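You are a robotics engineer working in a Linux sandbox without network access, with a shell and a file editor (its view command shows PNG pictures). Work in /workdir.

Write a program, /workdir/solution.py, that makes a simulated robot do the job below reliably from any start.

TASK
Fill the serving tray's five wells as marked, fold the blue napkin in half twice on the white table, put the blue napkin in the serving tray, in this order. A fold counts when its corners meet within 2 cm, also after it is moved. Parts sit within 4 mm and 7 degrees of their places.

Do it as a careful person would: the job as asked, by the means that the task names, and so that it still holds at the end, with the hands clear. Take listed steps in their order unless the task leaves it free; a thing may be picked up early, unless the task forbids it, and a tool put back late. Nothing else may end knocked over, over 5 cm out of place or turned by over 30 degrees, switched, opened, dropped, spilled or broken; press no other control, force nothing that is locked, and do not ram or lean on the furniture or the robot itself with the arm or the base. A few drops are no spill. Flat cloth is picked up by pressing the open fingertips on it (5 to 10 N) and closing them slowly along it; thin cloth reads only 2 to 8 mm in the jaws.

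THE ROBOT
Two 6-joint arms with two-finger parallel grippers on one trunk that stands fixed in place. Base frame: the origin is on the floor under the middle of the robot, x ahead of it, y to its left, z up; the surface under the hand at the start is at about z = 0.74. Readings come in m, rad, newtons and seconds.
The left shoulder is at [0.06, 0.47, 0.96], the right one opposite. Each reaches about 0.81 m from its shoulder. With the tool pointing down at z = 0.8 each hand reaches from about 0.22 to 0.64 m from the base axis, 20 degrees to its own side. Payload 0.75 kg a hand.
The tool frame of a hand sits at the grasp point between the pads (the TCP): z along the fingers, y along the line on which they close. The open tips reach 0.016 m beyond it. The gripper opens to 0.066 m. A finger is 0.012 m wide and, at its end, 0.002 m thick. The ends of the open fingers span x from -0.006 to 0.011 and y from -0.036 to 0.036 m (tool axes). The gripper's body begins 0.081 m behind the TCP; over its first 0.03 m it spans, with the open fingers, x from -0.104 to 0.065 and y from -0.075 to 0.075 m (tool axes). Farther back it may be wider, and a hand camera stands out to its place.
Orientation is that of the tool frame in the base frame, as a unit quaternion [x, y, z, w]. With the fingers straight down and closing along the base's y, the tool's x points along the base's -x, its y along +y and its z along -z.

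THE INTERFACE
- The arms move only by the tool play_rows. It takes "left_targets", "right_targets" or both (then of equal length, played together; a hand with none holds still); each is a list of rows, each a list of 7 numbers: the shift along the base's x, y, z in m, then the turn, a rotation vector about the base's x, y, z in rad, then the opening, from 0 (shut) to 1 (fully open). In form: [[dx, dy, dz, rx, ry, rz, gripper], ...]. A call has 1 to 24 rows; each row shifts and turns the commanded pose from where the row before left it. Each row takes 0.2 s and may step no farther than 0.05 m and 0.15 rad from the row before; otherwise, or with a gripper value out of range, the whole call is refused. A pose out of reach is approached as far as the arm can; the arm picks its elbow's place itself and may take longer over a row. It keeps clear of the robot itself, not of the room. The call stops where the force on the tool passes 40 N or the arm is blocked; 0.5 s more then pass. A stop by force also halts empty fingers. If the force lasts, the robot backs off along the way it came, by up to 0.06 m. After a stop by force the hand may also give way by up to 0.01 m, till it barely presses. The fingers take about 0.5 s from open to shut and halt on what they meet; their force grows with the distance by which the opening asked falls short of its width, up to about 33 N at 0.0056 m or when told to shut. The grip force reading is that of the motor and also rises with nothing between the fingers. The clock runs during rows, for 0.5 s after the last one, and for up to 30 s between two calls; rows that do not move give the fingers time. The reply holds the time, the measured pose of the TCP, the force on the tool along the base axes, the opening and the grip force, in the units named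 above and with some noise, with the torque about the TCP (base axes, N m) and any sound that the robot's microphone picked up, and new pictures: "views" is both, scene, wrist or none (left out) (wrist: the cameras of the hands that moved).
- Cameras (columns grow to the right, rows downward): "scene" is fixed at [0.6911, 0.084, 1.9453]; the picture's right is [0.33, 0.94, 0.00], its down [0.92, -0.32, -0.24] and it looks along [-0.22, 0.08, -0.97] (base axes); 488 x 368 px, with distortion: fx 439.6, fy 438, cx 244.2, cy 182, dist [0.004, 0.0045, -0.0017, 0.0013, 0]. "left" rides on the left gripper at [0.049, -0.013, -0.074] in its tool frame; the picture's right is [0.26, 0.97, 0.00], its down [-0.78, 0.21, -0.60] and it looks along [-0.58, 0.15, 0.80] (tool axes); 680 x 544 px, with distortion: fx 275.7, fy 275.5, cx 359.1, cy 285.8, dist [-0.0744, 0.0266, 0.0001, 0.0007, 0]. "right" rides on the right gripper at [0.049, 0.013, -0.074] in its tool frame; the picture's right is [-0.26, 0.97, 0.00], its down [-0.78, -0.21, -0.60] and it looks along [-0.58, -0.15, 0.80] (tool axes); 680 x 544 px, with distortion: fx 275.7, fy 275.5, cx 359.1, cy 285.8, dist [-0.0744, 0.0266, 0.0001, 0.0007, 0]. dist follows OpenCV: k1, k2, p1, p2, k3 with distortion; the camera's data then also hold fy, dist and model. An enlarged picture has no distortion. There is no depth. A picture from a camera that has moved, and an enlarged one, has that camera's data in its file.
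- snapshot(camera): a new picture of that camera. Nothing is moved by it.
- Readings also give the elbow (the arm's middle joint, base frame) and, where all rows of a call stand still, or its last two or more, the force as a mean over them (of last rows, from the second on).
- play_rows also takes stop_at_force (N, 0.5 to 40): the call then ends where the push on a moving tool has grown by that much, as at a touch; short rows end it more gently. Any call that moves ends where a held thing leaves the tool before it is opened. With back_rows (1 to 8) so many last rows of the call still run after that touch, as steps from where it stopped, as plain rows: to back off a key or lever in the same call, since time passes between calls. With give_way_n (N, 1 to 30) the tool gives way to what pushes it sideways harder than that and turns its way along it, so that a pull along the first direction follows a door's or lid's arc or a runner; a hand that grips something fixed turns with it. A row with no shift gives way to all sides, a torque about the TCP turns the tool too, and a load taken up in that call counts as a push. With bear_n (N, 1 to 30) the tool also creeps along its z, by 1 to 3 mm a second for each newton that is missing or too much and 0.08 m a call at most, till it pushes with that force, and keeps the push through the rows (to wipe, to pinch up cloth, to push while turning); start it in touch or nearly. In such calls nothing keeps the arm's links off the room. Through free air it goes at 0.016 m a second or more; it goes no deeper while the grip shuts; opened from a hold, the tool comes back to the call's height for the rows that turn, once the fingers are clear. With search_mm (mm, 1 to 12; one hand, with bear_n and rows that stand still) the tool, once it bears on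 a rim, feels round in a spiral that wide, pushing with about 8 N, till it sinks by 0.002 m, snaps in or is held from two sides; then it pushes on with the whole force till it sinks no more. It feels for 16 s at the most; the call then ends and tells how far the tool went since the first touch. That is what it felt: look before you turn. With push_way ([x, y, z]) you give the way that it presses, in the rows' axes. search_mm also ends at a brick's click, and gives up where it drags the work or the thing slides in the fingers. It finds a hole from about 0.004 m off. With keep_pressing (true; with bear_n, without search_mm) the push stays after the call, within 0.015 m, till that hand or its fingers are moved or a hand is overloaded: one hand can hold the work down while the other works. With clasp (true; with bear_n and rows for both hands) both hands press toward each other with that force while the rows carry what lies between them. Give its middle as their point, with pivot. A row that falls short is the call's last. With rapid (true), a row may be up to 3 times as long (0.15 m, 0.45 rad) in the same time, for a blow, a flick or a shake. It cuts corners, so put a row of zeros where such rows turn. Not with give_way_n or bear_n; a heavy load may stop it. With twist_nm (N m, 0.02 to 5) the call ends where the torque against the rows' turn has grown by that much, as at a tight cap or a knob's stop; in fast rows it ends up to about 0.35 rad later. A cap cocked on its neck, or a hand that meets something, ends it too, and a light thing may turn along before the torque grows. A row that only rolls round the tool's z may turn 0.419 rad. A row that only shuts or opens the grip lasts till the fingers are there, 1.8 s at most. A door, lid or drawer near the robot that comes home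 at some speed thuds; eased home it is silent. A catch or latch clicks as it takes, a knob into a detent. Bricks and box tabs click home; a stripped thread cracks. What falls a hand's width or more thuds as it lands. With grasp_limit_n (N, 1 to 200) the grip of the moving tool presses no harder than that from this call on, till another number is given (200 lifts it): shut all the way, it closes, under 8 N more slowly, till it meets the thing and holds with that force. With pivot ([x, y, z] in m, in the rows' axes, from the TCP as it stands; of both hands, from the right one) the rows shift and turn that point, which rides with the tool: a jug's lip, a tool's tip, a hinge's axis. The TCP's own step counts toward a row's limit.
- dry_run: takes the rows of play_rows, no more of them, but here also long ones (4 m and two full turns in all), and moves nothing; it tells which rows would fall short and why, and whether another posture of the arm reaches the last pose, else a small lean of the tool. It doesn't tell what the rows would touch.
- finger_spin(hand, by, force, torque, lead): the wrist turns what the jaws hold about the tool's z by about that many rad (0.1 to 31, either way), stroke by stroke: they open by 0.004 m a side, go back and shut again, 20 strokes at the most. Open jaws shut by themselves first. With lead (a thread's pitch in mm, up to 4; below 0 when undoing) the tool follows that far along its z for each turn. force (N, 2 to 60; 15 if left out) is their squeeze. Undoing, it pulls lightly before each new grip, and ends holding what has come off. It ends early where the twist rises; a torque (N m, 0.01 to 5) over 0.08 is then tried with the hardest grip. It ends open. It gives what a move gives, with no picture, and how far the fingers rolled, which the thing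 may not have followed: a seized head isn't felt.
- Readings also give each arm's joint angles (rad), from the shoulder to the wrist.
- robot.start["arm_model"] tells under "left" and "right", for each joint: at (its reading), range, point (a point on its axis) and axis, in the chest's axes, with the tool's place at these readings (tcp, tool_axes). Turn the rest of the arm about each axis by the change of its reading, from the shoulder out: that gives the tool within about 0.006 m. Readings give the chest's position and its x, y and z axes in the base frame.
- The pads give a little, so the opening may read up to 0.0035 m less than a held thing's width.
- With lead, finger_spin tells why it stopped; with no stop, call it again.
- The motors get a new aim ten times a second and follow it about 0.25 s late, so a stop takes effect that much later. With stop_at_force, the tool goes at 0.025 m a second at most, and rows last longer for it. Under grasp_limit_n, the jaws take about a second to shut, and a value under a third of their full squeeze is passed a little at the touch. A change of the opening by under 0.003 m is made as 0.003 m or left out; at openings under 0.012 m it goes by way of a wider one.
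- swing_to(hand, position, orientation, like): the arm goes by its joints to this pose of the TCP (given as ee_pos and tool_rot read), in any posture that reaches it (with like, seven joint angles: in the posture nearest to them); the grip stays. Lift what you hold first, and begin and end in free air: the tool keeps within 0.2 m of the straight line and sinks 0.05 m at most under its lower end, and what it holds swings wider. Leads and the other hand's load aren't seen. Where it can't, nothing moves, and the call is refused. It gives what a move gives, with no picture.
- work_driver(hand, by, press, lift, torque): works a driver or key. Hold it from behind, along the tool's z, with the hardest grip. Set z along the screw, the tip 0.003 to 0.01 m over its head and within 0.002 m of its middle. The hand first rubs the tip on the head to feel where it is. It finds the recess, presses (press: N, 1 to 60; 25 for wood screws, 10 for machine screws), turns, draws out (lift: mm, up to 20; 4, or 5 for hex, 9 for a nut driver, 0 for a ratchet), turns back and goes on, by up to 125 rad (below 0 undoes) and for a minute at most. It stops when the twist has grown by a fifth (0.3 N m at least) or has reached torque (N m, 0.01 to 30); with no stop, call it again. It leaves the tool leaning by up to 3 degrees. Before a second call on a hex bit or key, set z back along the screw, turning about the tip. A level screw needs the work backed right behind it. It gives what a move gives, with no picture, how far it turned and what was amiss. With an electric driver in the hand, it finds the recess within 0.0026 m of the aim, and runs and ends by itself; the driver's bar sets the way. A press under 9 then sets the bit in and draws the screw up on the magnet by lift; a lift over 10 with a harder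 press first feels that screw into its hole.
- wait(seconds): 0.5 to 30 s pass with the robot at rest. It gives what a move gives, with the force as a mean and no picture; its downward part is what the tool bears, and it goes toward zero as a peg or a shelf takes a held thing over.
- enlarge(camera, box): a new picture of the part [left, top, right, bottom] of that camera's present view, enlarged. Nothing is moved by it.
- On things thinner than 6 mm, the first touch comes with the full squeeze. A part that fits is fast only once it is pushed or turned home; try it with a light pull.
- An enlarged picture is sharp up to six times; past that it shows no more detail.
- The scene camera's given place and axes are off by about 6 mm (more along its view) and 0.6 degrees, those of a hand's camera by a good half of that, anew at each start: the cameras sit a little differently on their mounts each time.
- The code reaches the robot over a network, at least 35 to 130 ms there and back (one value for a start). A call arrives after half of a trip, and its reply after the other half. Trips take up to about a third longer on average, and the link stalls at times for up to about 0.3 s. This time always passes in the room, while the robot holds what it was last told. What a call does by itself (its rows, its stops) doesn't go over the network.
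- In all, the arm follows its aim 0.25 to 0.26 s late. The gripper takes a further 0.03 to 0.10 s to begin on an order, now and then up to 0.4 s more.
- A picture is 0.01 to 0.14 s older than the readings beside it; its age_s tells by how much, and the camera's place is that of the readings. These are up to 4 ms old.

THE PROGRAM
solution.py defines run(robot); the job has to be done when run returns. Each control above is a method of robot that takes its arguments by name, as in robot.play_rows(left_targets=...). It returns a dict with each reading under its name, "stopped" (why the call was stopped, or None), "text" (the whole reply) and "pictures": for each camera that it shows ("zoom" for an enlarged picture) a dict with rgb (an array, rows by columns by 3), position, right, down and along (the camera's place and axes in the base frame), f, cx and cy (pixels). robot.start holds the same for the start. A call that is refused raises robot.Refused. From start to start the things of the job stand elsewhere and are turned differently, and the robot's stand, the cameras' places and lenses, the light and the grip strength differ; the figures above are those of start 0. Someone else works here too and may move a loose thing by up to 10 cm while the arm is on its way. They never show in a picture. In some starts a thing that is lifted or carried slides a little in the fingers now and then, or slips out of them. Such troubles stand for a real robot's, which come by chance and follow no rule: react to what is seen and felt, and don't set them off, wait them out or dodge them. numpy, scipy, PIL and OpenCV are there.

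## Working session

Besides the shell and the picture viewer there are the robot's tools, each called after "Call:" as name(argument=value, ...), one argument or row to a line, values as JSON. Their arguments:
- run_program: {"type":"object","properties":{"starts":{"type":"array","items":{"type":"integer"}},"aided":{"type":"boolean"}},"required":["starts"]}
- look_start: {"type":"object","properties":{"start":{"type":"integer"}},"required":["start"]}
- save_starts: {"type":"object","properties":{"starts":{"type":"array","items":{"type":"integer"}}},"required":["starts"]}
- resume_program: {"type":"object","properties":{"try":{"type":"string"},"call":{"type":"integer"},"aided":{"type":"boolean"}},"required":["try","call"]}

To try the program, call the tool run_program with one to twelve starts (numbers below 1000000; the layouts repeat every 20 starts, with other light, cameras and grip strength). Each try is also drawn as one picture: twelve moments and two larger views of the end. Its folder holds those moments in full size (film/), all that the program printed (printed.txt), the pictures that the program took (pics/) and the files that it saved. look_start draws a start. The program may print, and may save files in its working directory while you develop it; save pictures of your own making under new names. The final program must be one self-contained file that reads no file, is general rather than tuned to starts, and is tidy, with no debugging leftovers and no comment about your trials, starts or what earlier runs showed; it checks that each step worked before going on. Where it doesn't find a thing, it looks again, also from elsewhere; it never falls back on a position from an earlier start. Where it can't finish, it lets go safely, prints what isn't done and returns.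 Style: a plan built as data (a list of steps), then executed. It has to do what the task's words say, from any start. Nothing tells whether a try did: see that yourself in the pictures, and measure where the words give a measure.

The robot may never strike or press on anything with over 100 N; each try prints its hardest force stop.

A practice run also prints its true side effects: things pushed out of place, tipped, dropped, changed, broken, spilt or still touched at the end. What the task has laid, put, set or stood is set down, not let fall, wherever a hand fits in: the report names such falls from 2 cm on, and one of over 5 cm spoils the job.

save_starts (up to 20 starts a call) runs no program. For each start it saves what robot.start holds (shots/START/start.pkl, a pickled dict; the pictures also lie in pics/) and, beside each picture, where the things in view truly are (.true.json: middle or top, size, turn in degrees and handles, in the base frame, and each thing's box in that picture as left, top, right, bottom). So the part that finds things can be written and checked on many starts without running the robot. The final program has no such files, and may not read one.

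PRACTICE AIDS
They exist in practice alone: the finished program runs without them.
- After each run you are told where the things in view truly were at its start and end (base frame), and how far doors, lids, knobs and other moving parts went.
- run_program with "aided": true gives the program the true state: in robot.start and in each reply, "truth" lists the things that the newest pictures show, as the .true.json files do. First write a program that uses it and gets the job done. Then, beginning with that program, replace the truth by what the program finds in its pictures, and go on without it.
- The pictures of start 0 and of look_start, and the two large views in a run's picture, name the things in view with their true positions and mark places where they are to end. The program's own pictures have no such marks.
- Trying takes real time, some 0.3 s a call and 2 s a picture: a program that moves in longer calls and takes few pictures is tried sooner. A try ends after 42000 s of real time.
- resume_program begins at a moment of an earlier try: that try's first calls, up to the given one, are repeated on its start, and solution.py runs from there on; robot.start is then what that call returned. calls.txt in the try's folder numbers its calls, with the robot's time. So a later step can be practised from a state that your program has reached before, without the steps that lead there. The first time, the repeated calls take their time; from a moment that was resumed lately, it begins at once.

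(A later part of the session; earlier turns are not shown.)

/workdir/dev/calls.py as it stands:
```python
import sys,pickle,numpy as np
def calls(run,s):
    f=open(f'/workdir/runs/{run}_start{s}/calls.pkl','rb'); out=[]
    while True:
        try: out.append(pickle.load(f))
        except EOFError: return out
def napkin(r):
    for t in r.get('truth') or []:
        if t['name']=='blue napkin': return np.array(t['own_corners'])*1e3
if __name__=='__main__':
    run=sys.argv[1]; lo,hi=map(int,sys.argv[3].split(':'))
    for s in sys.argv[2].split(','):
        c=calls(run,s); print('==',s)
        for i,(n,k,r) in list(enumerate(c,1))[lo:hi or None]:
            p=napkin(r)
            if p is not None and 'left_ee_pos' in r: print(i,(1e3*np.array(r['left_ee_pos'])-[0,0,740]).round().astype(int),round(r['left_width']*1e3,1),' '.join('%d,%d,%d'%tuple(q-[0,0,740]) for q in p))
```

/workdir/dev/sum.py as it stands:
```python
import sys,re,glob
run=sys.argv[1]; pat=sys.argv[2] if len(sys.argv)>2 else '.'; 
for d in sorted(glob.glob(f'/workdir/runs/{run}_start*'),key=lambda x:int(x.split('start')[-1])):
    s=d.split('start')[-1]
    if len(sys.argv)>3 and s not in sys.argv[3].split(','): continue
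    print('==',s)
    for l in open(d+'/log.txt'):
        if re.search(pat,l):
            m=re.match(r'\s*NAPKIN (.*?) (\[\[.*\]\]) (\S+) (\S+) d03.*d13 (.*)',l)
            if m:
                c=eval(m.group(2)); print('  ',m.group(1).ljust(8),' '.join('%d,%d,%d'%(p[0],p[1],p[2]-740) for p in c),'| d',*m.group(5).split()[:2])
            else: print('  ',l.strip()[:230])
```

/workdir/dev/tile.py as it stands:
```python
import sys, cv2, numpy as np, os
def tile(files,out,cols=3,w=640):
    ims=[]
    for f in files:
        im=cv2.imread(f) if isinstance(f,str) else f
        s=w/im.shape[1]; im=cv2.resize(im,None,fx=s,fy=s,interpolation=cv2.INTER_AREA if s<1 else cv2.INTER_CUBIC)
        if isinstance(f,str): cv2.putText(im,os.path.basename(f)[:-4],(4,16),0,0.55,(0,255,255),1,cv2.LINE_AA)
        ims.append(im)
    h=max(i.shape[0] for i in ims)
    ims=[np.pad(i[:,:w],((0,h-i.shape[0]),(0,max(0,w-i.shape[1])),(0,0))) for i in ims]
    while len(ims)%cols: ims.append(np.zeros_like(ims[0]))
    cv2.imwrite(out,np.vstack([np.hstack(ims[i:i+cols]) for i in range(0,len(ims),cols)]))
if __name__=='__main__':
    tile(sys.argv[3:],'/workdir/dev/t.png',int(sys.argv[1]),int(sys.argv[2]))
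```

```bash
cd /workdir && for s in 0 1 3 4 7 19; do echo == $s; sed -n "/STEP take the folded/,/SPREAD ironed/p" runs/036_start$s/log.txt | cut -c1-170; done; python3 dev/sum.py 036 'SPREAD (before|towing)|closed left .* WIDTH|NAPKIN closed|pressed left' 0,7,19,4 | cut -c1-150
```

```text
== 0
STEP take the folded napkin's open corner 117
[118] t=244.8 (363) | r [ 239.4 -500.4 1000.3] e[-0.6 -0.   0.3] F[-4.  2. -4.] w19.8 
[121] t=249.1 (379) | r [434.3 -52.2 852.1] e[0.8 2.1 1.3] F[-11. -10.   0.] w35.0 
    bearings right 38 0.95 1.0 [-0.8  0.9  0.8  0.7  0.9  0.3] [0. 0. 0.]
[122] t=250.5 (384) | r [434.2 -44.2 770.2] e[2.  4.3 1.9] F[-4. -4.  3.] w35.0 
[123] t=253.1 (394) | r [432.6 -44.6 761.1] e[ 0.4  3.9 -7.2] F[-4. -4.  6.] w35.0 
    pressed right [-0.6  2.8  4.8] [0.2 0.2 0.3]
[124] t=254.5 (400) | r [443.7 -37.4 761.2] e[-10.9   6.6   0. ] F[-12.  -9.   7.] w34.6 
    dragged right [10.5  9.9  4.9]
[125] t=256.1 (407) | r [456.8 -47.5 860.9] e[12.3 -3.   5.2] F[ 2.  2. -3.] w35.0 
    hands 50 [97, -18, 95] [  78.  -17. -148.] [  6.  74. -51.]
SPREAD ironed 370 [[2, 368, 1], [0, 2, 1], [0, -2, 1], [-12, 363, 2]] at [520, -352] top 0.759 0.51
== 1
STEP take the folded napkin's open corner 139
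[140] t=299.2 (394) | r [ 239.8 -499.1 1000.3] e[-0.1  1.   0.4] F[-4.  2. -3.] w19.8 
[143] t=303.8 (407) | r [443.3 -11.  842.4] e[0.9 2.5 1.6] F[-8. -7.  2.] w34.8 
    bearings right 15 0.75 0.9 [ 3.3 -0.9 -0.  -1.1 -6.3 -4. ] [0. 0. 0.]
    hands 60 [77, -45, 79] [  46.  -19. -124.] [ 36.  46. -74.]
SPREAD ironed 373 [[3, 370, 1], [0, 3, 1], [0, -3, 1], [-8, 364, 2]] at [527, -288] top 0.764 0.52
== 3
STEP take the folded napkin's open corner 197
[198] t=383.4 (455) | r [ 240.9 -498.8  999.5] e[ 0.9  0.7 -0.3] F[1. 2. 3.] w20.2 
[201] t=387.6 (466) | r [438.8 -22.4 846.5] e[-0.7  2.1  3.1] F[-8. -8.  2.] w35.2 
    bearings right 7 0.41 0.9 [ 1.2 -0.9 -0.2 -1.  -3.7  0.3] [0. 0. 0.]
    hands 49 [75, -27, 84] [  59.  -18. -139.] [ 30.  51. -60.]
SPREAD ironed 370 [[1, 368, 1], [-1, 2, 1], [1, -2, 2], [-20, 363, 2]] at [521, -321] top 0.762 0.51
== 4
STEP take the folded napkin's open corner 112
[113] t=224.3 (320) | r [ 239.8 -499.9  998.6] e[0.2 0.2 0.2] F[-3.  2. -4.] w19.9 
[116] t=228.8 (336) | r [439.7  16.9 840.7] e[1.1 0.8 0.3] F[-8. -9.  2.] w34.7 
    bearings right 17 0.94 1.2 [ 3.1  0.2  0.  -0.6 -6.3 -4.1] [0. 0. 0.]
    hands 43 [73, -26, 76] [  49.  -16. -125.] [ 28.  44. -64.]
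SPREAD ironed 370 [[2, 367, 1], [0, 3, 1], [0, -3, 1], [-12, 362, 2]] at [530, -272] top 0.763 0.51
== 7
STEP take the folded napkin's open corner 92
[93] t=203.9 (313) | r [ 239.5 -499.6 1001.1] e[-0.2  0.2  1.4] F[6. 2. 3.] w20.4 
[96] t=208.4 (326) | r [438.  -12.5 842.6] e[ 2.9 -0.9  0.5] F[-10.  -9.   1.] w35.2 
    bearings right 13 0.62 0.7 [ 0.5  0.3  1.1  0.8 -2.   0.6] [0. 0. 0.]
    hands 61 [75, -50, 77] [  42.  -17. -119.] [ 32.  49. -70.]
SPREAD ironed 369 [[6, 368, 1], [1, 1, 1], [-1, -1, 2], [-7, 365, 2]] at [527, -286] top 0.76 0.51
== 19
STEP take the folded napkin's open corner 88
[89] t=183.8 (287) | r [ 237.6 -499.   998.4] e[0.4 0.8 0.4] F[5. 1. 2.] w20.3 
[92] t=188.5 (305) | r [445.1  -8.7 832.4] e[1.5 3.8 1.7] F[-9. -7.  3.] w35.1 
    bearings right 7 0.7 2.5 [  9.6   1.8   0.7   0.1 -25.9 -11.8] [0. 0. 0.]
    hands 61 [79, -39, 70] [  51.  -18. -122.] [ 57.  40. -93.]
SPREAD ironed 368 [[5, 366, 1], [-1, 2, 1], [1, -2, 2], [-10, 361, 2]] at [526, -290] top 0.761 0.52
== 0
   pressed left [-0.1  0.8  2.1] [ 0.1  0.2 -0. ]
   closed left [1.  2.  2.1] WIDTH 1.9
   closed   275,140,1 280,-223,1 601,-226,1 597,138,1 | d 322 321
   closed   527,26,15 522,-330,1 522,-334,1 516,17,20 | d 15 4
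   closed   527,26,15 517,-328,1 516,-332,1 517,17,22 | d 15 4
   closed   526,27,15 508,-324,1 507,-328,1 517,16,24 | d 17 4
   SPREAD before carry 16 [[-10, 11, 2], [-1, -2, 1], [1, 2, 1], [4, 12, 2]] at [551, -84] top 0.763 0.27
   pressed left [-1.7  0.4  3.5] [ 0.2  0.2 -0. ]
   closed left [ 3.5 -4.   4.6] WIDTH 9.5
   closed   590,-71,1 572,-73,1 573,-77,1 575,-88,2 | d 23 4
   SPREAD towing 30 [[22, -4, 1], [1, 2, 1], [-1, -2, 1], [-7, -11, 2]] at [549, -65] top 0.817 0.24
   SPREAD towing 35 [[26, -1, 1], [2, 2, 1], [-2, -2, 1], [-8, -11, 2]] at [620, 22] top 0.821 0.24
   SPREAD towing 41 [[27, 11, 16], [1, 2, 1], [-1, -2, 1], [-4, -12, 1]] at [673, 130] top 0.819 0.25
   SPREAD towing 42 [[27, 17, 7], [1, 2, 7], [-1, -2, 7], [-4, -10, 9]] at [674, 214] top 0.779 0.27
== 4
   pressed left [-0.3 -0.3  1.5] [-0.1 -0.  -0.2]
   closed left [-0.3 -1.   1.5] WIDTH 1.7
   closed   287,119,1 333,-241,1 652,-207,1 604,153,1 | d 319 321
   closed   512,88,15 516,-266,1 516,-272,1 504,80,20 | d 12 6
   SPREAD before carry 16 [[-6, 6, 2], [0, -3, 1], [0, 3, 2], [7, 12, 2]] at [549, -58] top 0.772 0.26
   pressed left [-1.5  1.7  1.5] [0.4 0.5 0.1]
   closed left [ 2.6 -2.2  2.3] WIDTH 8.4
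   closed   557,-78,2 548,-72,1 550,-77,2 546,-88,2 | d 15 5
   SPREAD towing 16 [[6, 1, 3], [-1, 2, 1], [1, -2, 2], [-2, -13, 2]] at [529, 43] top 0.831 0.21
   SPREAD towing 17 [[7, 0, 3], [0, 3, 1], [0, -3, 2], [-4, -13, 2]] at [506, 122] top 0.83 0.22
   SPREAD towing 19 [[10, 2, 28], [0, 0, 27], [0, 0, 30], [-4, -6, 37]] at [499, 217] top 0.829 0.19
   SPREAD towing 19 [[11, 5, 9], [1, 1, 7], [-1, -1, 8], [-5, -7, 8]] at [503, 270] top 0.786 0.23
== 7
   pressed left [-2.2  2.5  3.8] [0.4 0.3 0.1]
   pressed left [ 1.9 -3.3  4.1] [-0.6 -0.5 -0.4]
   pressed left [-5.3 -1.9  4.1] [0.5 0.6 0.1]
   pressed left [6.7 5.7 4. ] [-0.2 -0.3  0.5]
   closed left [5.6 4.6 3.8] WIDTH 4.0
   closed   331,120,1 309,-243,1 632,-268,1 651,96,1 | d 321 324
   closed   524,88,13 521,-270,1 521,-272,2 512,83,15 | d 13 2
   closed   525,87,14 504,-262,1 504,-264,1 514,82,16 | d 12 2
   SPREAD before carry 14 [[-11, 1, 1], [0, -1, 1], [0, 1, 1], [3, 4, 2]] at [538, -63] top 0.768 0.27
   pressed left [-0.2  0.7  4.1] [ 0.   0.3 -0.1]
   closed left [5.8 0.4 4.9] WIDTH 2.4
   closed   558,-57,1 544,-73,1 544,-75,1 542,-76,2 | d 25 2
   SPREAD towing 28 [[16, 19, 1], [0, 1, 1], [0, -1, 1], [-2, -2, 2]] at [510, 48] top 0.844 0.19
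   SPREAD towing 37 [[22, 24, 5], [1, 1, 1], [-1, -1, 1], [-7, 0, 2]] at [480, 168] top 0.877 0.17
   SPREAD towing 46 [[30, 27, 26], [1, -1, 33], [-1, 1, 34], [-7, 0, 35]] at [499, 282] top 0.831 0.18
   SPREAD towing 50 [[34, 30, 7], [1, -1, 7], [-1, 1, 8], [-8, 2, 9]] at [488, 317] top 0.793 0.25
== 19
   pressed left [ 0.7 -0.6  3.8] [-0.1 -0.   0. ]
   closed left [ 2.5 -5.4  4. ] WIDTH 2.7
   closed   380,138,1 354,-225,1 674,-255,1 700,108,1 | d 321 321
   closed   530,80,20 523,-271,1 524,-275,2 520,72,24 | d 13 4
   SPREAD before carry 17 [[-1, 4, 3], [1, -2, 1], [-1, 2, 2], [11, 11, 3]] at [555, -79] top 0.78 0.27
   pressed left [-2.   2.1  3.6] [ 0.2  0.2 -0.5]
   closed left [-0.9  5.6  4.1] WIDTH 4.3
   closed   569,-72,3 566,-68,1 568,-71,2 558,-82,2 | d 15 4
   SPREAD towing 31 [[15, 4, 1], [0, 2, 1], [0, -2, 2], [-13, -9, 2]] at [566, -3] top 0.832 0.21
   SPREAD towing 33 [[18, 3, 1], [0, 2, 1], [0, -2, 2], [-14, -7, 2]] at [597, 76] top 0.833 0.21
   SPREAD towing 44 [[25, 5, 24], [0, 1, 2], [0, -1, 2], [-12, -6, 2]] at [628, 160] top 0.835 0.22
   SPREAD towing 47 [[31, 15, 7], [0, 2, 7], [0, -2, 8], [-11, -5, 8]] at [648, 225] top 0.803 0.25
```

```bash
cd /workdir && A=""; for s in 7 19 0 4 14 18; do n=$(grep -B1 'closed left' runs/036_start$s/log.txt | grep '^\[' | tail -1 | sed -E 's/^\[([0-9]+)\].*/\1/'); echo $s $n; A="$A 036:$s:zoom:$((n-3)) 036:$s:left:$((n-1)),$n,$((n+1))"; done; python3 dev/pic2.py 4 480 $A
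```

```text
7 152
19 140
0 189
4 164
14 152
18 152
```

View /workdir/dev/t.png

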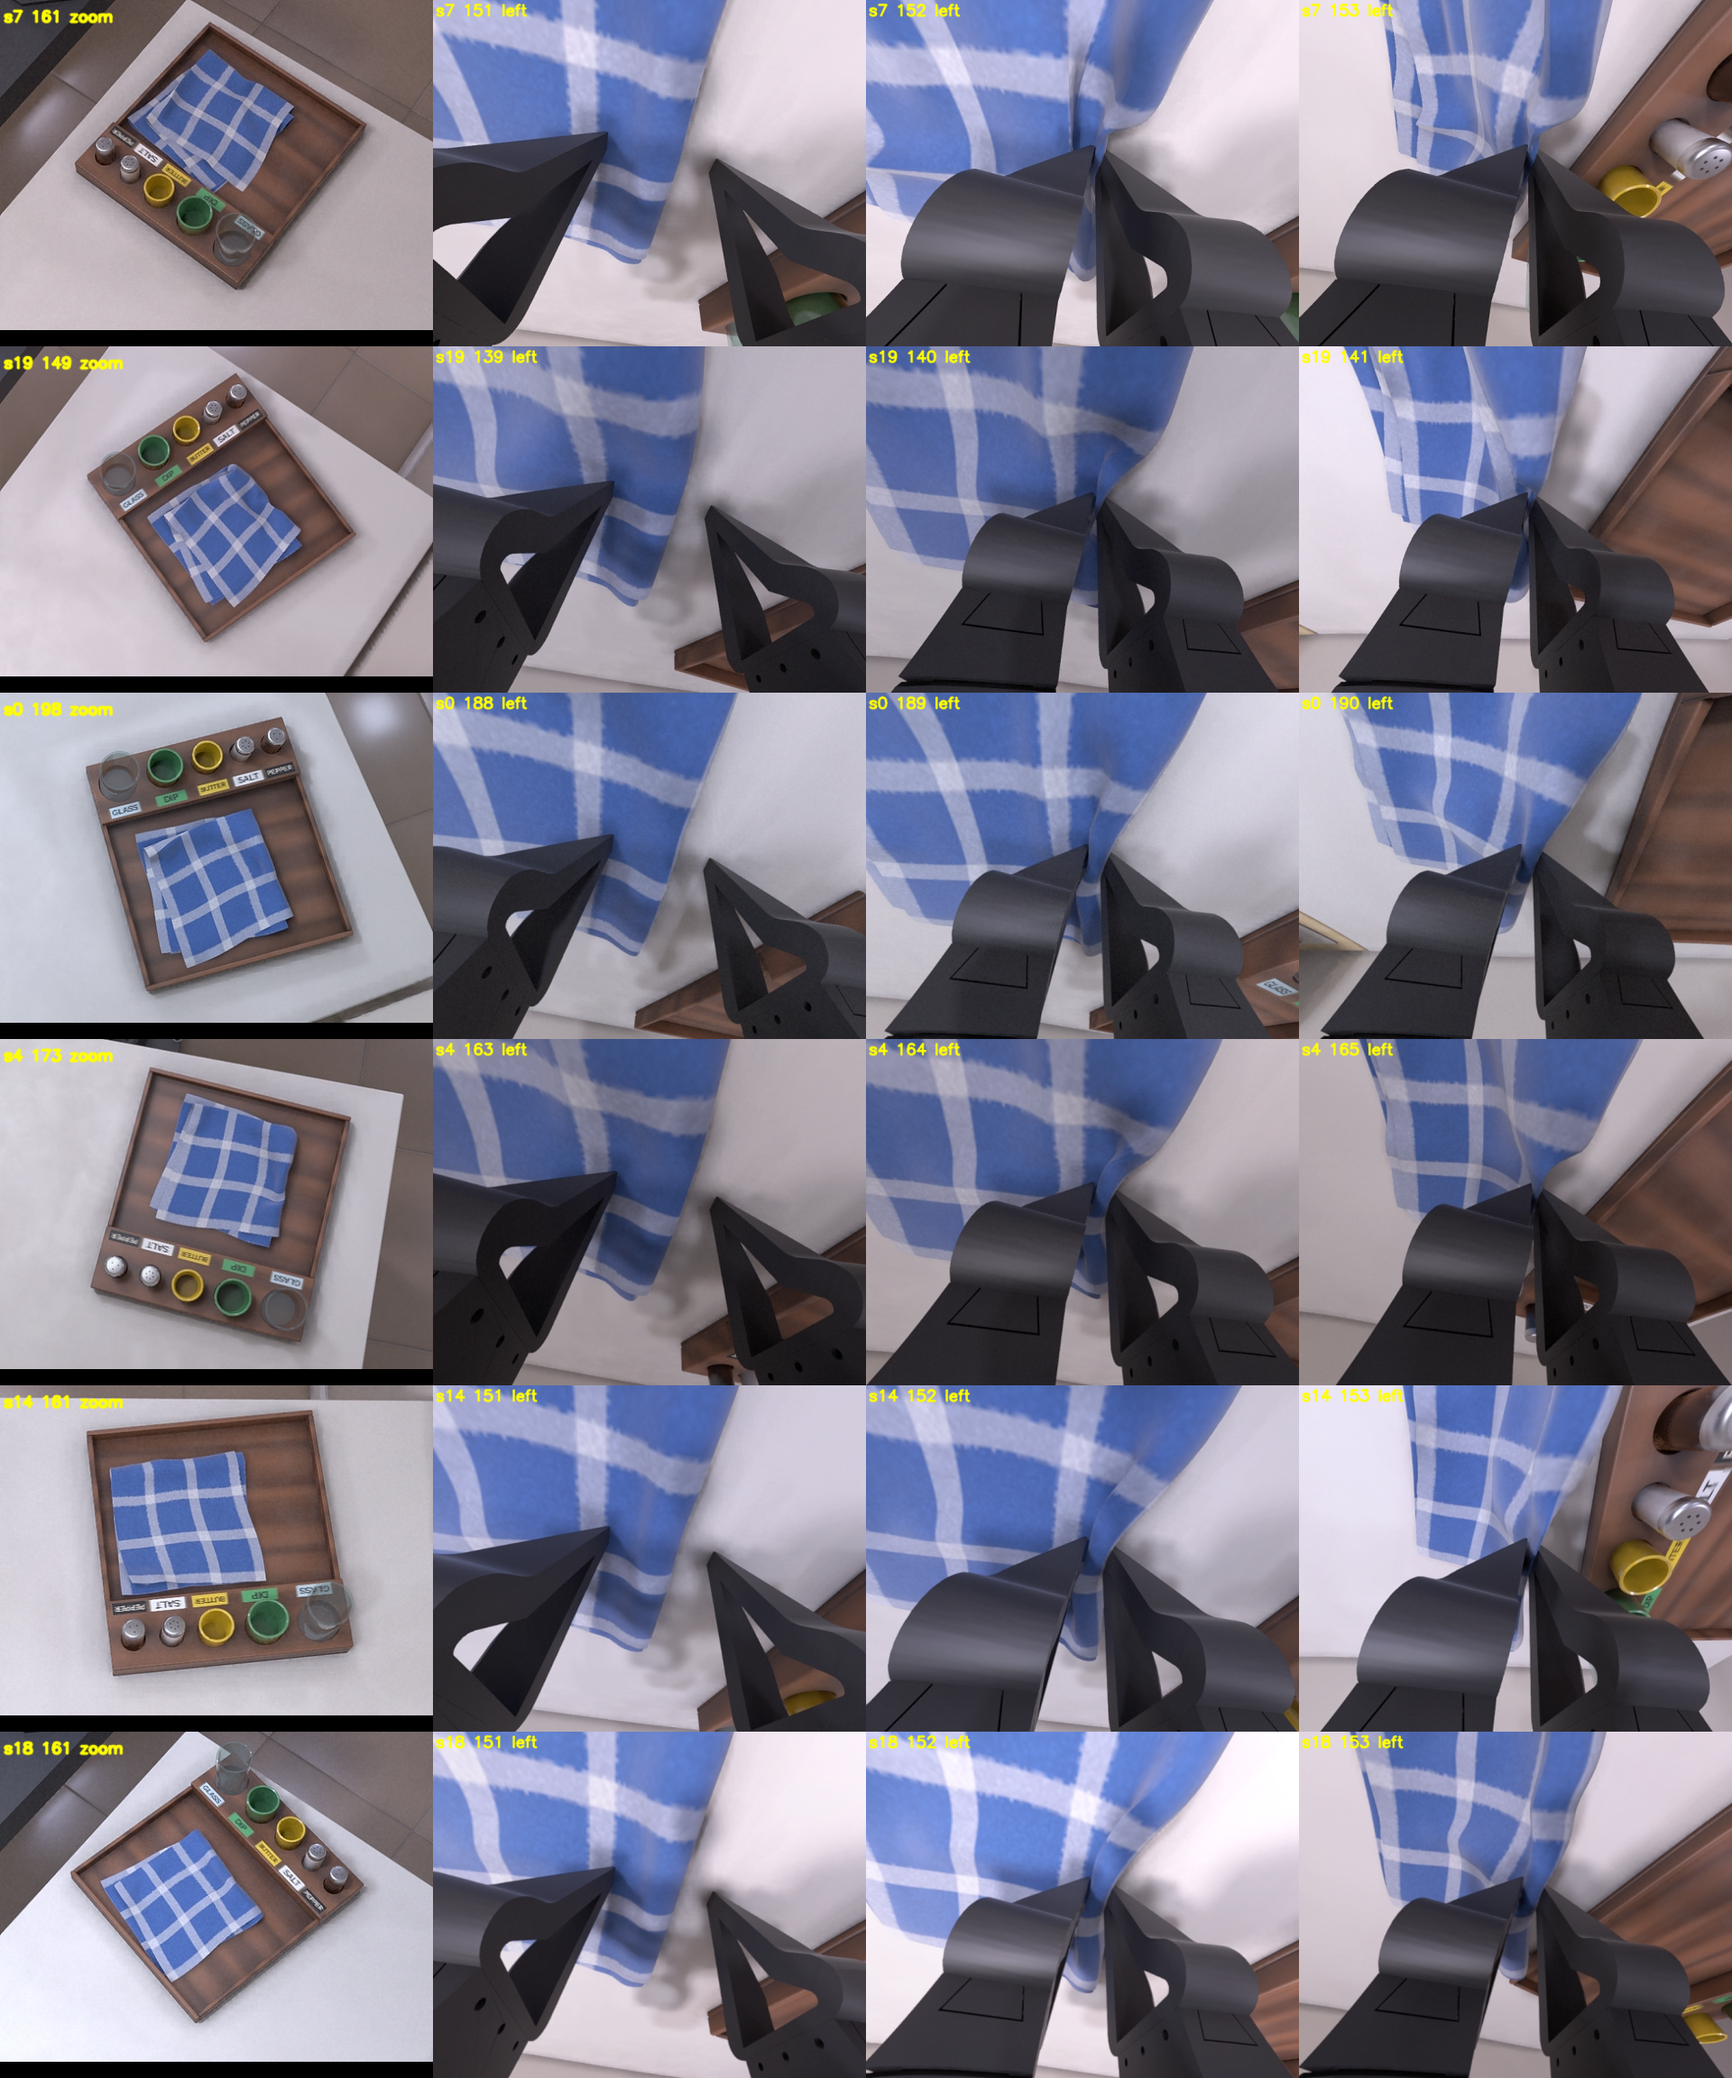

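```bash
cd /workdir && for s in 10 17; do sed -n "/STEP fold the napkin in half again/,\$p" runs/036_start$s/log.txt | grep -E 'NAPKIN|AT |^\[' | tail -17 | cut -c1-175 | sed -E 's/t=[0-9.]+ \([0-9]+\)//; s/d03.*//' ; done
```

```text
[201]  | r [348.5  -9.2 795.6] e[  5.1 -12.7  -8.2] F[ 3.  8. -7.] w2.0 | l [457.   22.  796.5] e[-0.1  1.2 -4.5] F[ 8. -6. -7.] w2.0 
[202]  | r [349.6  98.6 939.9] e[  6.2 -10.1  -3.8] F[ -4. -14.  -0.] w2.0 | l [456.  127.5 937.8] e[-0.7 -0.5 -3. ] F[ 7. -4. -4.] w2.0 
AT drawn tip off [-49, 233, 186] corners from goal [[-6, 265, 197], [0, 2, 1], [-1, 0, 1], [-14, 253, 201]] top 0.943 w 2.0
[205]  | r [349.6 -59.  820.1] e[ 4.5 -9.6 -3.8] F[0. 2. 3.] w2.0 | l [458.  -31.7 820.7] e[-0.5  0.9 -0.3] F[-8.  7.  2.] w2.0 
[206]  | r [349.  -88.4 766.5] e[ 4.7 -4.  -1.3] F[1. 2. 3.] w2.0 | l [459.6 -66.  767.3] e[1.8 1.6 2.2] F[-10.   9.   5.] w2.0 
AT laid tip off [-42, 39, 16] corners from goal [[4, 65, 24], [-3, -4, 1], [-5, -7, 1], [-8, 53, 33]] top 0.773 w 2.0
[207]  | r [ 360.1 -109.9  764.4] e[-0.5 -2.9 -3.4] F[ 3.  6. -4.] w43.9 
    NAPKIN opened [[521, -32, 764], [514, -101, 741], [512, -103, 741], [509, -45, 773]] 0.773 0.25 
[208]  | r [ 363.7 -115.7  841.4] e[ 3.  -8.8 -6.4] F[-1. -1. -5.] w43.5 
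[209]  | r [ 246.4 -510.7  994.9] e[  6.4 -10.9  -4.9] F[ 0.  2. -4.] w43.5 
[210]  | l [459.8 -84.3 783. ] e[-0.9  0.1 -1.4] F[-11.  11.   3.] w46.2 
    NAPKIN opened [[516, -27, 750], [517, -99, 741], [515, -102, 741], [509, -45, 767]] 0.775 0.25 
[211]  | l [460.7 -84.9 860.7] e[ 0.2 -0.5 -3.6] F[-0.  1. -6.] w46.2 
[212]  | l [457.5 128.3 940.5] e[ 0.8  0.4 -0.2] F[ 9. -5. -1.] w46.2 
[213]  | l [354.8 249.9 994.4] e[-5.1 -0.8 -4.8] F[ 0. -1. -4.] w46.2 
[214]  | l [238.  559.2 999. ] e[-1.3 -0.6 -0.4] F[-4. -3. -2.] w46.2 | r [ 241.5 -502.6  999.3] e[ 1.6 -3.  -0.6] F[ 4. -2.  1.] w43.5 
[217]  | l [118.8 699.3 999.6] e[-1.4 -0.6  0.1] F[-0. -6. -3.] w46.2 | r [ 125.6 -669.7  994.2] e[  5.1 -10.2  -5.7] F[-1.  5. -3.] w43.5 
[197]  | r [376.   27.6 796.1] e[ 2.8 -7.  -7.2] F[ 3.  8. -6.] w2.0 | l [485.7  59.1 799.6] e[-0.4  0.2 -1.2] F[ 8. -6. -6.] w2.0 
[198]  | r [375.6 127.2 939.9] e[ 2.7 -7.5 -3.3] F[ -5. -14.  -1.] w2.0 | l [484.2 157.6 941.7] e[-2.2  1.1  0.8] F[ 9. -4. -3.] w2.0 
AT drawn tip off [-35, 214, 190] corners from goal [[11, 247, 194], [2, 5, 1], [-1, 0, 1], [6, 235, 201]] top 0.947 w 2.0
[201]  | r [383.4 -25.7 819.1] e[ 4.4 -7.  -4. ] F[0. 1. 2.] w2.0 | l [490.2  17.5 818.7] e[ 1.2  0.9 -2.1] F[-7.  7.  3.] w2.0 
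[202]  | r [384.7 -54.3 767.3] e[ 1.2 -0.9 -0.2] F[1. 2. 4.] w2.0 | l [493.8 -17.3 764.9] e[0.7 0.9 0.1] F[-8.  9.  4.] w2.0 
AT laid tip off [-44, 39, 13] corners from goal [[1, 68, 22], [2, 2, 1], [1, -3, 1], [-7, 53, 34]] top 0.774 w 2.0
[203]  | r [397.6 -75.2 763.6] e[-1.  -3.6 -4.1] F[ 4.  5. -6.] w44.0 
    NAPKIN opened [[521, 2, 761], [531, -63, 741], [530, -68, 741], [515, -15, 774]] 0.774 0.25 
[204]  | r [399.  -76.5 840.8] e[ 0.8 -4.6 -6.2] F[-2. -0. -5.] w44.0 
[205]  | r [ 242.5 -506.8  994.7] e[ 2.8 -6.6 -4.9] F[-4.  3. -4.] w44.0 
[206]  | l [495.1 -33.4 781.5] e[-2.   0.1 -0.3] F[-9.  8.  4.] w46.0 
    NAPKIN opened [[519, 1, 749], [532, -63, 741], [532, -67, 741], [517, -18, 766]] 0.774 0.25 
[207]  | l [493.6 -34.8 859.2] e[-3.5 -1.2 -2.6] F[-0.  1. -5.] w46.0 
[208]  | l [485.3 157.8 939.5] e[-1.1  1.3 -1.3] F[ 8. -4. -2.] w46.0 
[209]  | l [ 360.9  250.4 1000.4] e[0.9 0.4 0.3] F[ 7. -6.  0.] w46.0 
[210]  | l [239.5 561.5 998.7] e[-0.4  1.4 -1.4] F[-2. -3. -0.] w46.0 | r [ 240.2 -501.1  998.8] e[ 0.4 -0.9 -0.9] F[ 4. -2.  2.] w44.0 
[213]  | l [ 118.2  699.9 1001.5] e[-1.6 -0.3  1.4] F[ 0. -5. -3.] w46.0 | r [ 123.7 -667.2  996.4] e[ 3.9 -7.2 -3.4] F[-0.  5. -3.] w44.0 
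```

```bash
cd /workdir && python3 dev/pic2.py 4 450 036:10:left:195,202,206,210 036:10:zoom:215 036:17:left:198,202,206 ; python3 dev/sum.py 036 'AT (laid|drawn)' | cut -c1-130;  python3 dev/sum.py 033 'AT (laid|drawn)' 1,3,9,10,17,18 | cut -c1-130
```

```text
== 0
   AT drawn tip off [-49, 215, 194] corners from goal [[-1, 243, 194], [0, 3, 1], [0, -1, 1], [-11, 232, 208]] top 0.95 w 1.9
   AT laid tip off [-45, 36, 19] corners from goal [[1, 64, 21], [2, 1, 1], [0, -3, 1], [-10, 55, 31]] top 0.775 w 1.9
== 1
   AT drawn tip off [-42, 216, 188] corners from goal [[3, 246, 193], [-2, 5, 1], [-1, 0, 1], [-3, 234, 203]] top 0.946 w 1.8
   AT laid tip off [-43, 40, 14] corners from goal [[-6, 74, 19], [0, 12, 1], [1, 6, 1], [-8, 56, 35]] top 0.775 w 1.8
== 3
   AT drawn tip off [-56, 225, 187] corners from goal [[-10, 251, 201], [-1, 2, 1], [-1, -1, 2], [-25, 240, 206]] top 0.946 w 2.1
   AT laid tip off [-43, 38, 14] corners from goal [[3, 60, 30], [-2, 1, 1], [-2, -2, 2], [-13, 52, 35]] top 0.775 w 2.1
== 4
   AT drawn tip off [-61, 224, 188] corners from goal [[-16, 258, 198], [-1, 5, 1], [0, 0, 1], [-20, 245, 200]] top 0.946 w 2.0
   AT laid tip off [-47, 40, 13] corners from goal [[-1, 69, 23], [-2, 8, 1], [-1, 3, 2], [-9, 50, 35]] top 0.775 w 2.0
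== 6
== 7
   AT drawn tip off [-49, 216, 187] corners from goal [[-7, 258, 178], [-1, 1, 1], [-2, -2, 1], [-9, 246, 194]] top 0.945 w 2.0
   AT laid tip off [-46, 39, 12] corners from goal [[-7, 83, 10], [-3, 3, 1], [-3, 1, 1], [-8, 53, 36]] top 0.776 w 2.0
== 9
   AT drawn tip off [-56, 226, 187] corners from goal [[-6, 249, 196], [0, 3, 1], [0, 1, 2], [-17, 244, 202]] top 0.944 w 1.9
   AT laid tip off [-44, 38, 13] corners from goal [[5, 59, 31], [0, 5, 1], [1, 2, 2], [-7, 53, 33]] top 0.777 w 1.9
== 10
   AT drawn tip off [-49, 233, 186] corners from goal [[-6, 265, 197], [0, 2, 1], [-1, 0, 1], [-14, 253, 201]] top 0.943 w 2.0
   AT laid tip off [-42, 39, 16] corners from goal [[4, 65, 24], [-3, -4, 1], [-5, -7, 1], [-8, 53, 33]] top 0.773 w 2.0
== 14
   AT drawn tip off [-56, 225, 190] corners from goal [[-9, 251, 200], [2, 4, 1], [0, -1, 1], [-23, 240, 205]] top 0.946 w 2.1
   AT laid tip off [-40, 39, 14] corners from goal [[9, 55, 27], [2, 3, 1], [-1, -1, 1], [-9, 51, 31]] top 0.771 w 2.1
== 17
   AT drawn tip off [-35, 214, 190] corners from goal [[11, 247, 194], [2, 5, 1], [-1, 0, 1], [6, 235, 201]] top 0.947 w 2.0
   AT laid tip off [-44, 39, 13] corners from goal [[1, 68, 22], [2, 2, 1], [1, -3, 1], [-7, 53, 34]] top 0.774 w 2.0
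== 18
   AT drawn tip off [-54, 218, 188] corners from goal [[-37, 279, 160], [0, 1, 1], [-3, -3, 1], [-37, 264, 169]] top 0.942 w 2.2
   AT laid tip off [-56, 38, 13] corners from goal [[1, 77, 17], [-2, -1, 1], [-5, -4, 1], [-4, 42, 35]] top 0.775 w 2.2
== 19
   AT drawn tip off [-58, 220, 188] corners from goal [[-11, 245, 199], [-1, 2, 1], [1, -1, 2], [-21, 237, 206]] top 0.947 w 2.0
   AT laid tip off [-46, 38, 14] corners from goal [[1, 63, 29], [0, 3, 1], [1, 0, 2], [-9, 54, 33]] top 0.78 w 2.0
== 1
   AT drawn tip off [-41, 222, 188] corners from goal [[5, 247, 199], [-3, 5, 1], [-2, 0, 2], [-3, 239, 202]] top 0.943 w 1.8
   AT laid tip off [-44, 36, 14] corners from goal [[1, 55, 31], [-2, 13, 1], [-1, 9, 2], [-9, 49, 33]] top 0.773 w 1.8
== 3
   AT drawn tip off [-55, 229, 187] corners from goal [[-26, 275, 181], [0, 1, 1], [-1, 0, 1], [-23, 263, 192]] top 0.944 w 1.8
   AT laid tip off [-45, 35, 13] corners from goal [[-2, 72, 20], [0, 1, 1], [-2, 0, 1], [-6, 49, 37]] top 0.777 w 1.8
== 9
   AT drawn tip off [-47, 222, 188] corners from goal [[-3, 254, 190], [-1, 0, 1], [0, 0, 2], [-8, 244, 201]] top 0.945 w 1.9
   AT laid tip off [-42, 34, 18] corners from goal [[-6, 68, 11], [-3, 0, 1], [-1, -1, 2], [-6, 56, 33]] top 0.775 w 1.9
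== 10
   AT drawn tip off [-43, 217, 189] corners from goal [[1, 246, 191], [1, 3, 1], [-1, 0, 1], [-6, 235, 202]] top 0.945 w 2.0
   AT laid tip off [-43, 33, 14] corners from goal [[4, 57, 26], [2, 9, 1], [0, 6, 1], [-8, 49, 31]] top 0.771 w 2.0
== 17
   AT drawn tip off [-46, 219, 187] corners from goal [[-17, 263, 166], [0, 4, 1], [-1, 1, 1], [-7, 237, 200]] top 0.941 w 2.0
   AT laid tip off [-55, 32, 17] corners from goal [[-20, 76, 19], [1, 3, 1], [-1, 0, 4], [-19, 45, 34]] top 0.774 w 2.0
== 18
   AT drawn tip off [-37, 212, 188] corners from goal [[6, 252, 185], [0, -1, 1], [-3, -2, 1], [1, 238, 192]] top 0.944 w 2.2
   AT laid tip off [-44, 35, 14] corners from goal [[-4, 76, 17], [0, 4, 1], [-2, 3, 1], [-7, 45, 35]] top 0.775 w 2.2
```

View /workdir/dev/t.png

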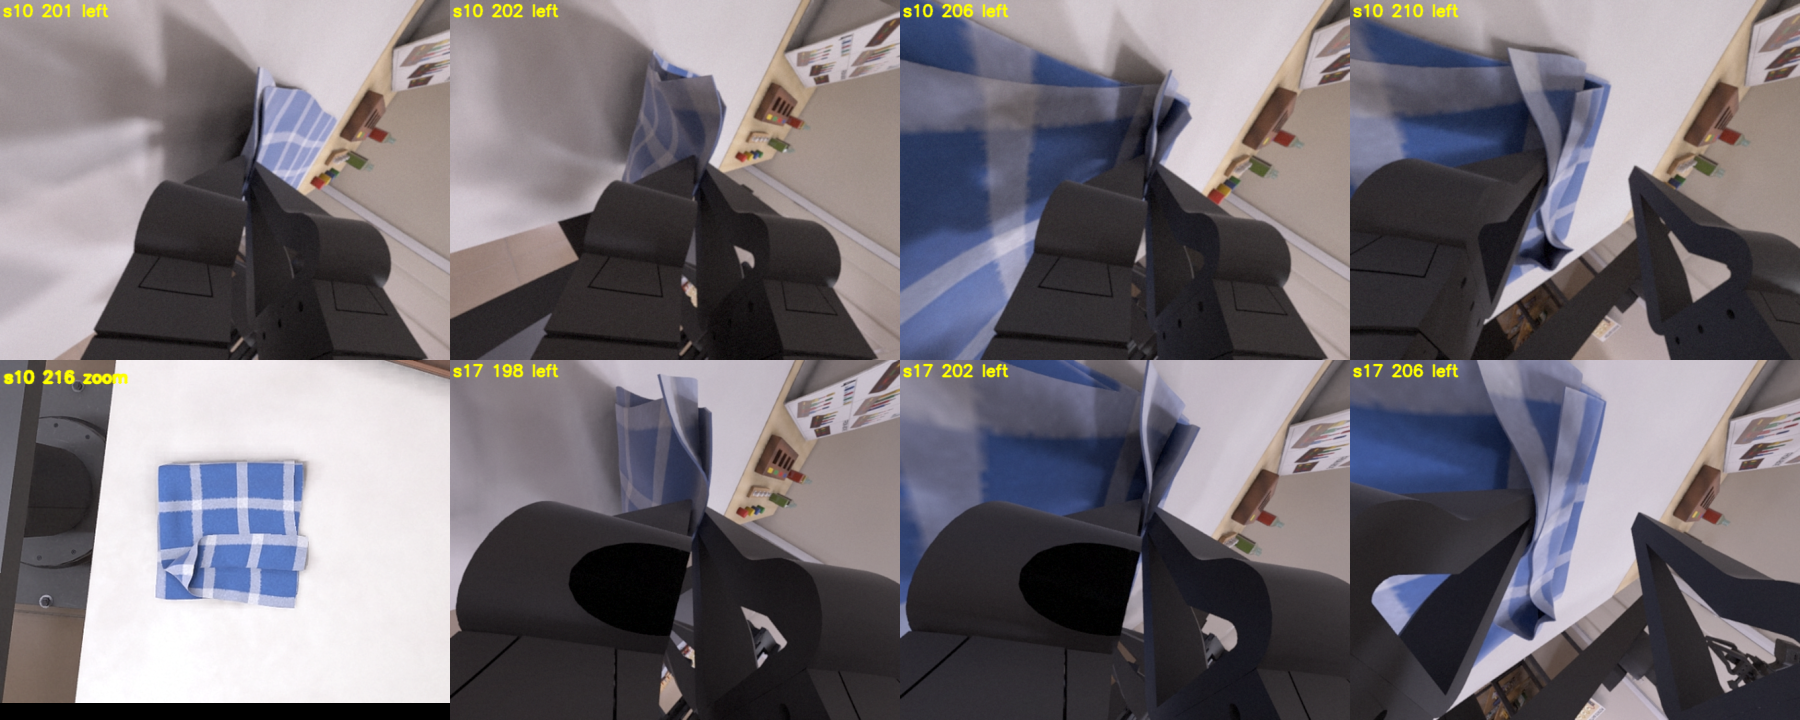

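```bash
cd /workdir && A=""; for sk in 0:2 0:4 7:2 10:2 6:2 1:2 9:2 18:2; do s=${sk%:*}; k=${sk#*:}; n=$(grep -B1 'closed right' runs/036_start$s/log.txt | grep -E '^\[|closed left' | sed -n ${k}p | sed -E 's/^\[([0-9]+)\].*/\1/'); echo $s $n $(grep -A1 "^\[$n\]" runs/036_start$s/log.txt | tail -1) $(grep -B1 "^\[$n\]" runs/036_start$s/log.txt | head -1); A="$A 036:$s:right:$((n-1)),$n"; done; python3 dev/pic2.py 4 480 $A
```

```text
0 147 closed right [3.1 6.7 4. ] WIDTH 0.0 pressed right [0.9 1.3 3.3] [-0.1 -0. 0.4]
0 163 closed right [3.2 8. 4.1] WIDTH 2.3 pressed right [0.4 0.9 3.3] [ 0.1 -0.2 -0.2]
7 118 closed right [2.3 9.2 4.6] WIDTH 0.0 pressed right [-0.7 0.7 3.8] [-0.3 0.2 0.1]
10 192 closed right [2.7 8. 4. ] WIDTH 0.0 pressed right [ 1.2 -1.1 3.4] [ 0.4 -0.1 -0.7]
6 133 closed right [3.1 7.3 2.7] WIDTH 1.7 pressed right [1.9 1.6 1.6] [ 0.1 -0.2 -0.1]
1 165 closed right [1.4 7.2 5. ] WIDTH 2.2 pressed right [0.5 2.1 4.4] [ 0.2 0.1 -0. ]
9 115 closed right [1.9 7.8 3.2] WIDTH 2.8 pressed right [ 2.1 -2.1 3. ] [-0.3 -0. -0.6]
18 126 closed right [-1.3 15.1 5. ] WIDTH 1.8 pressed right [3.2 2. 4.9] [ 0.5 -0.2 0.1]
```

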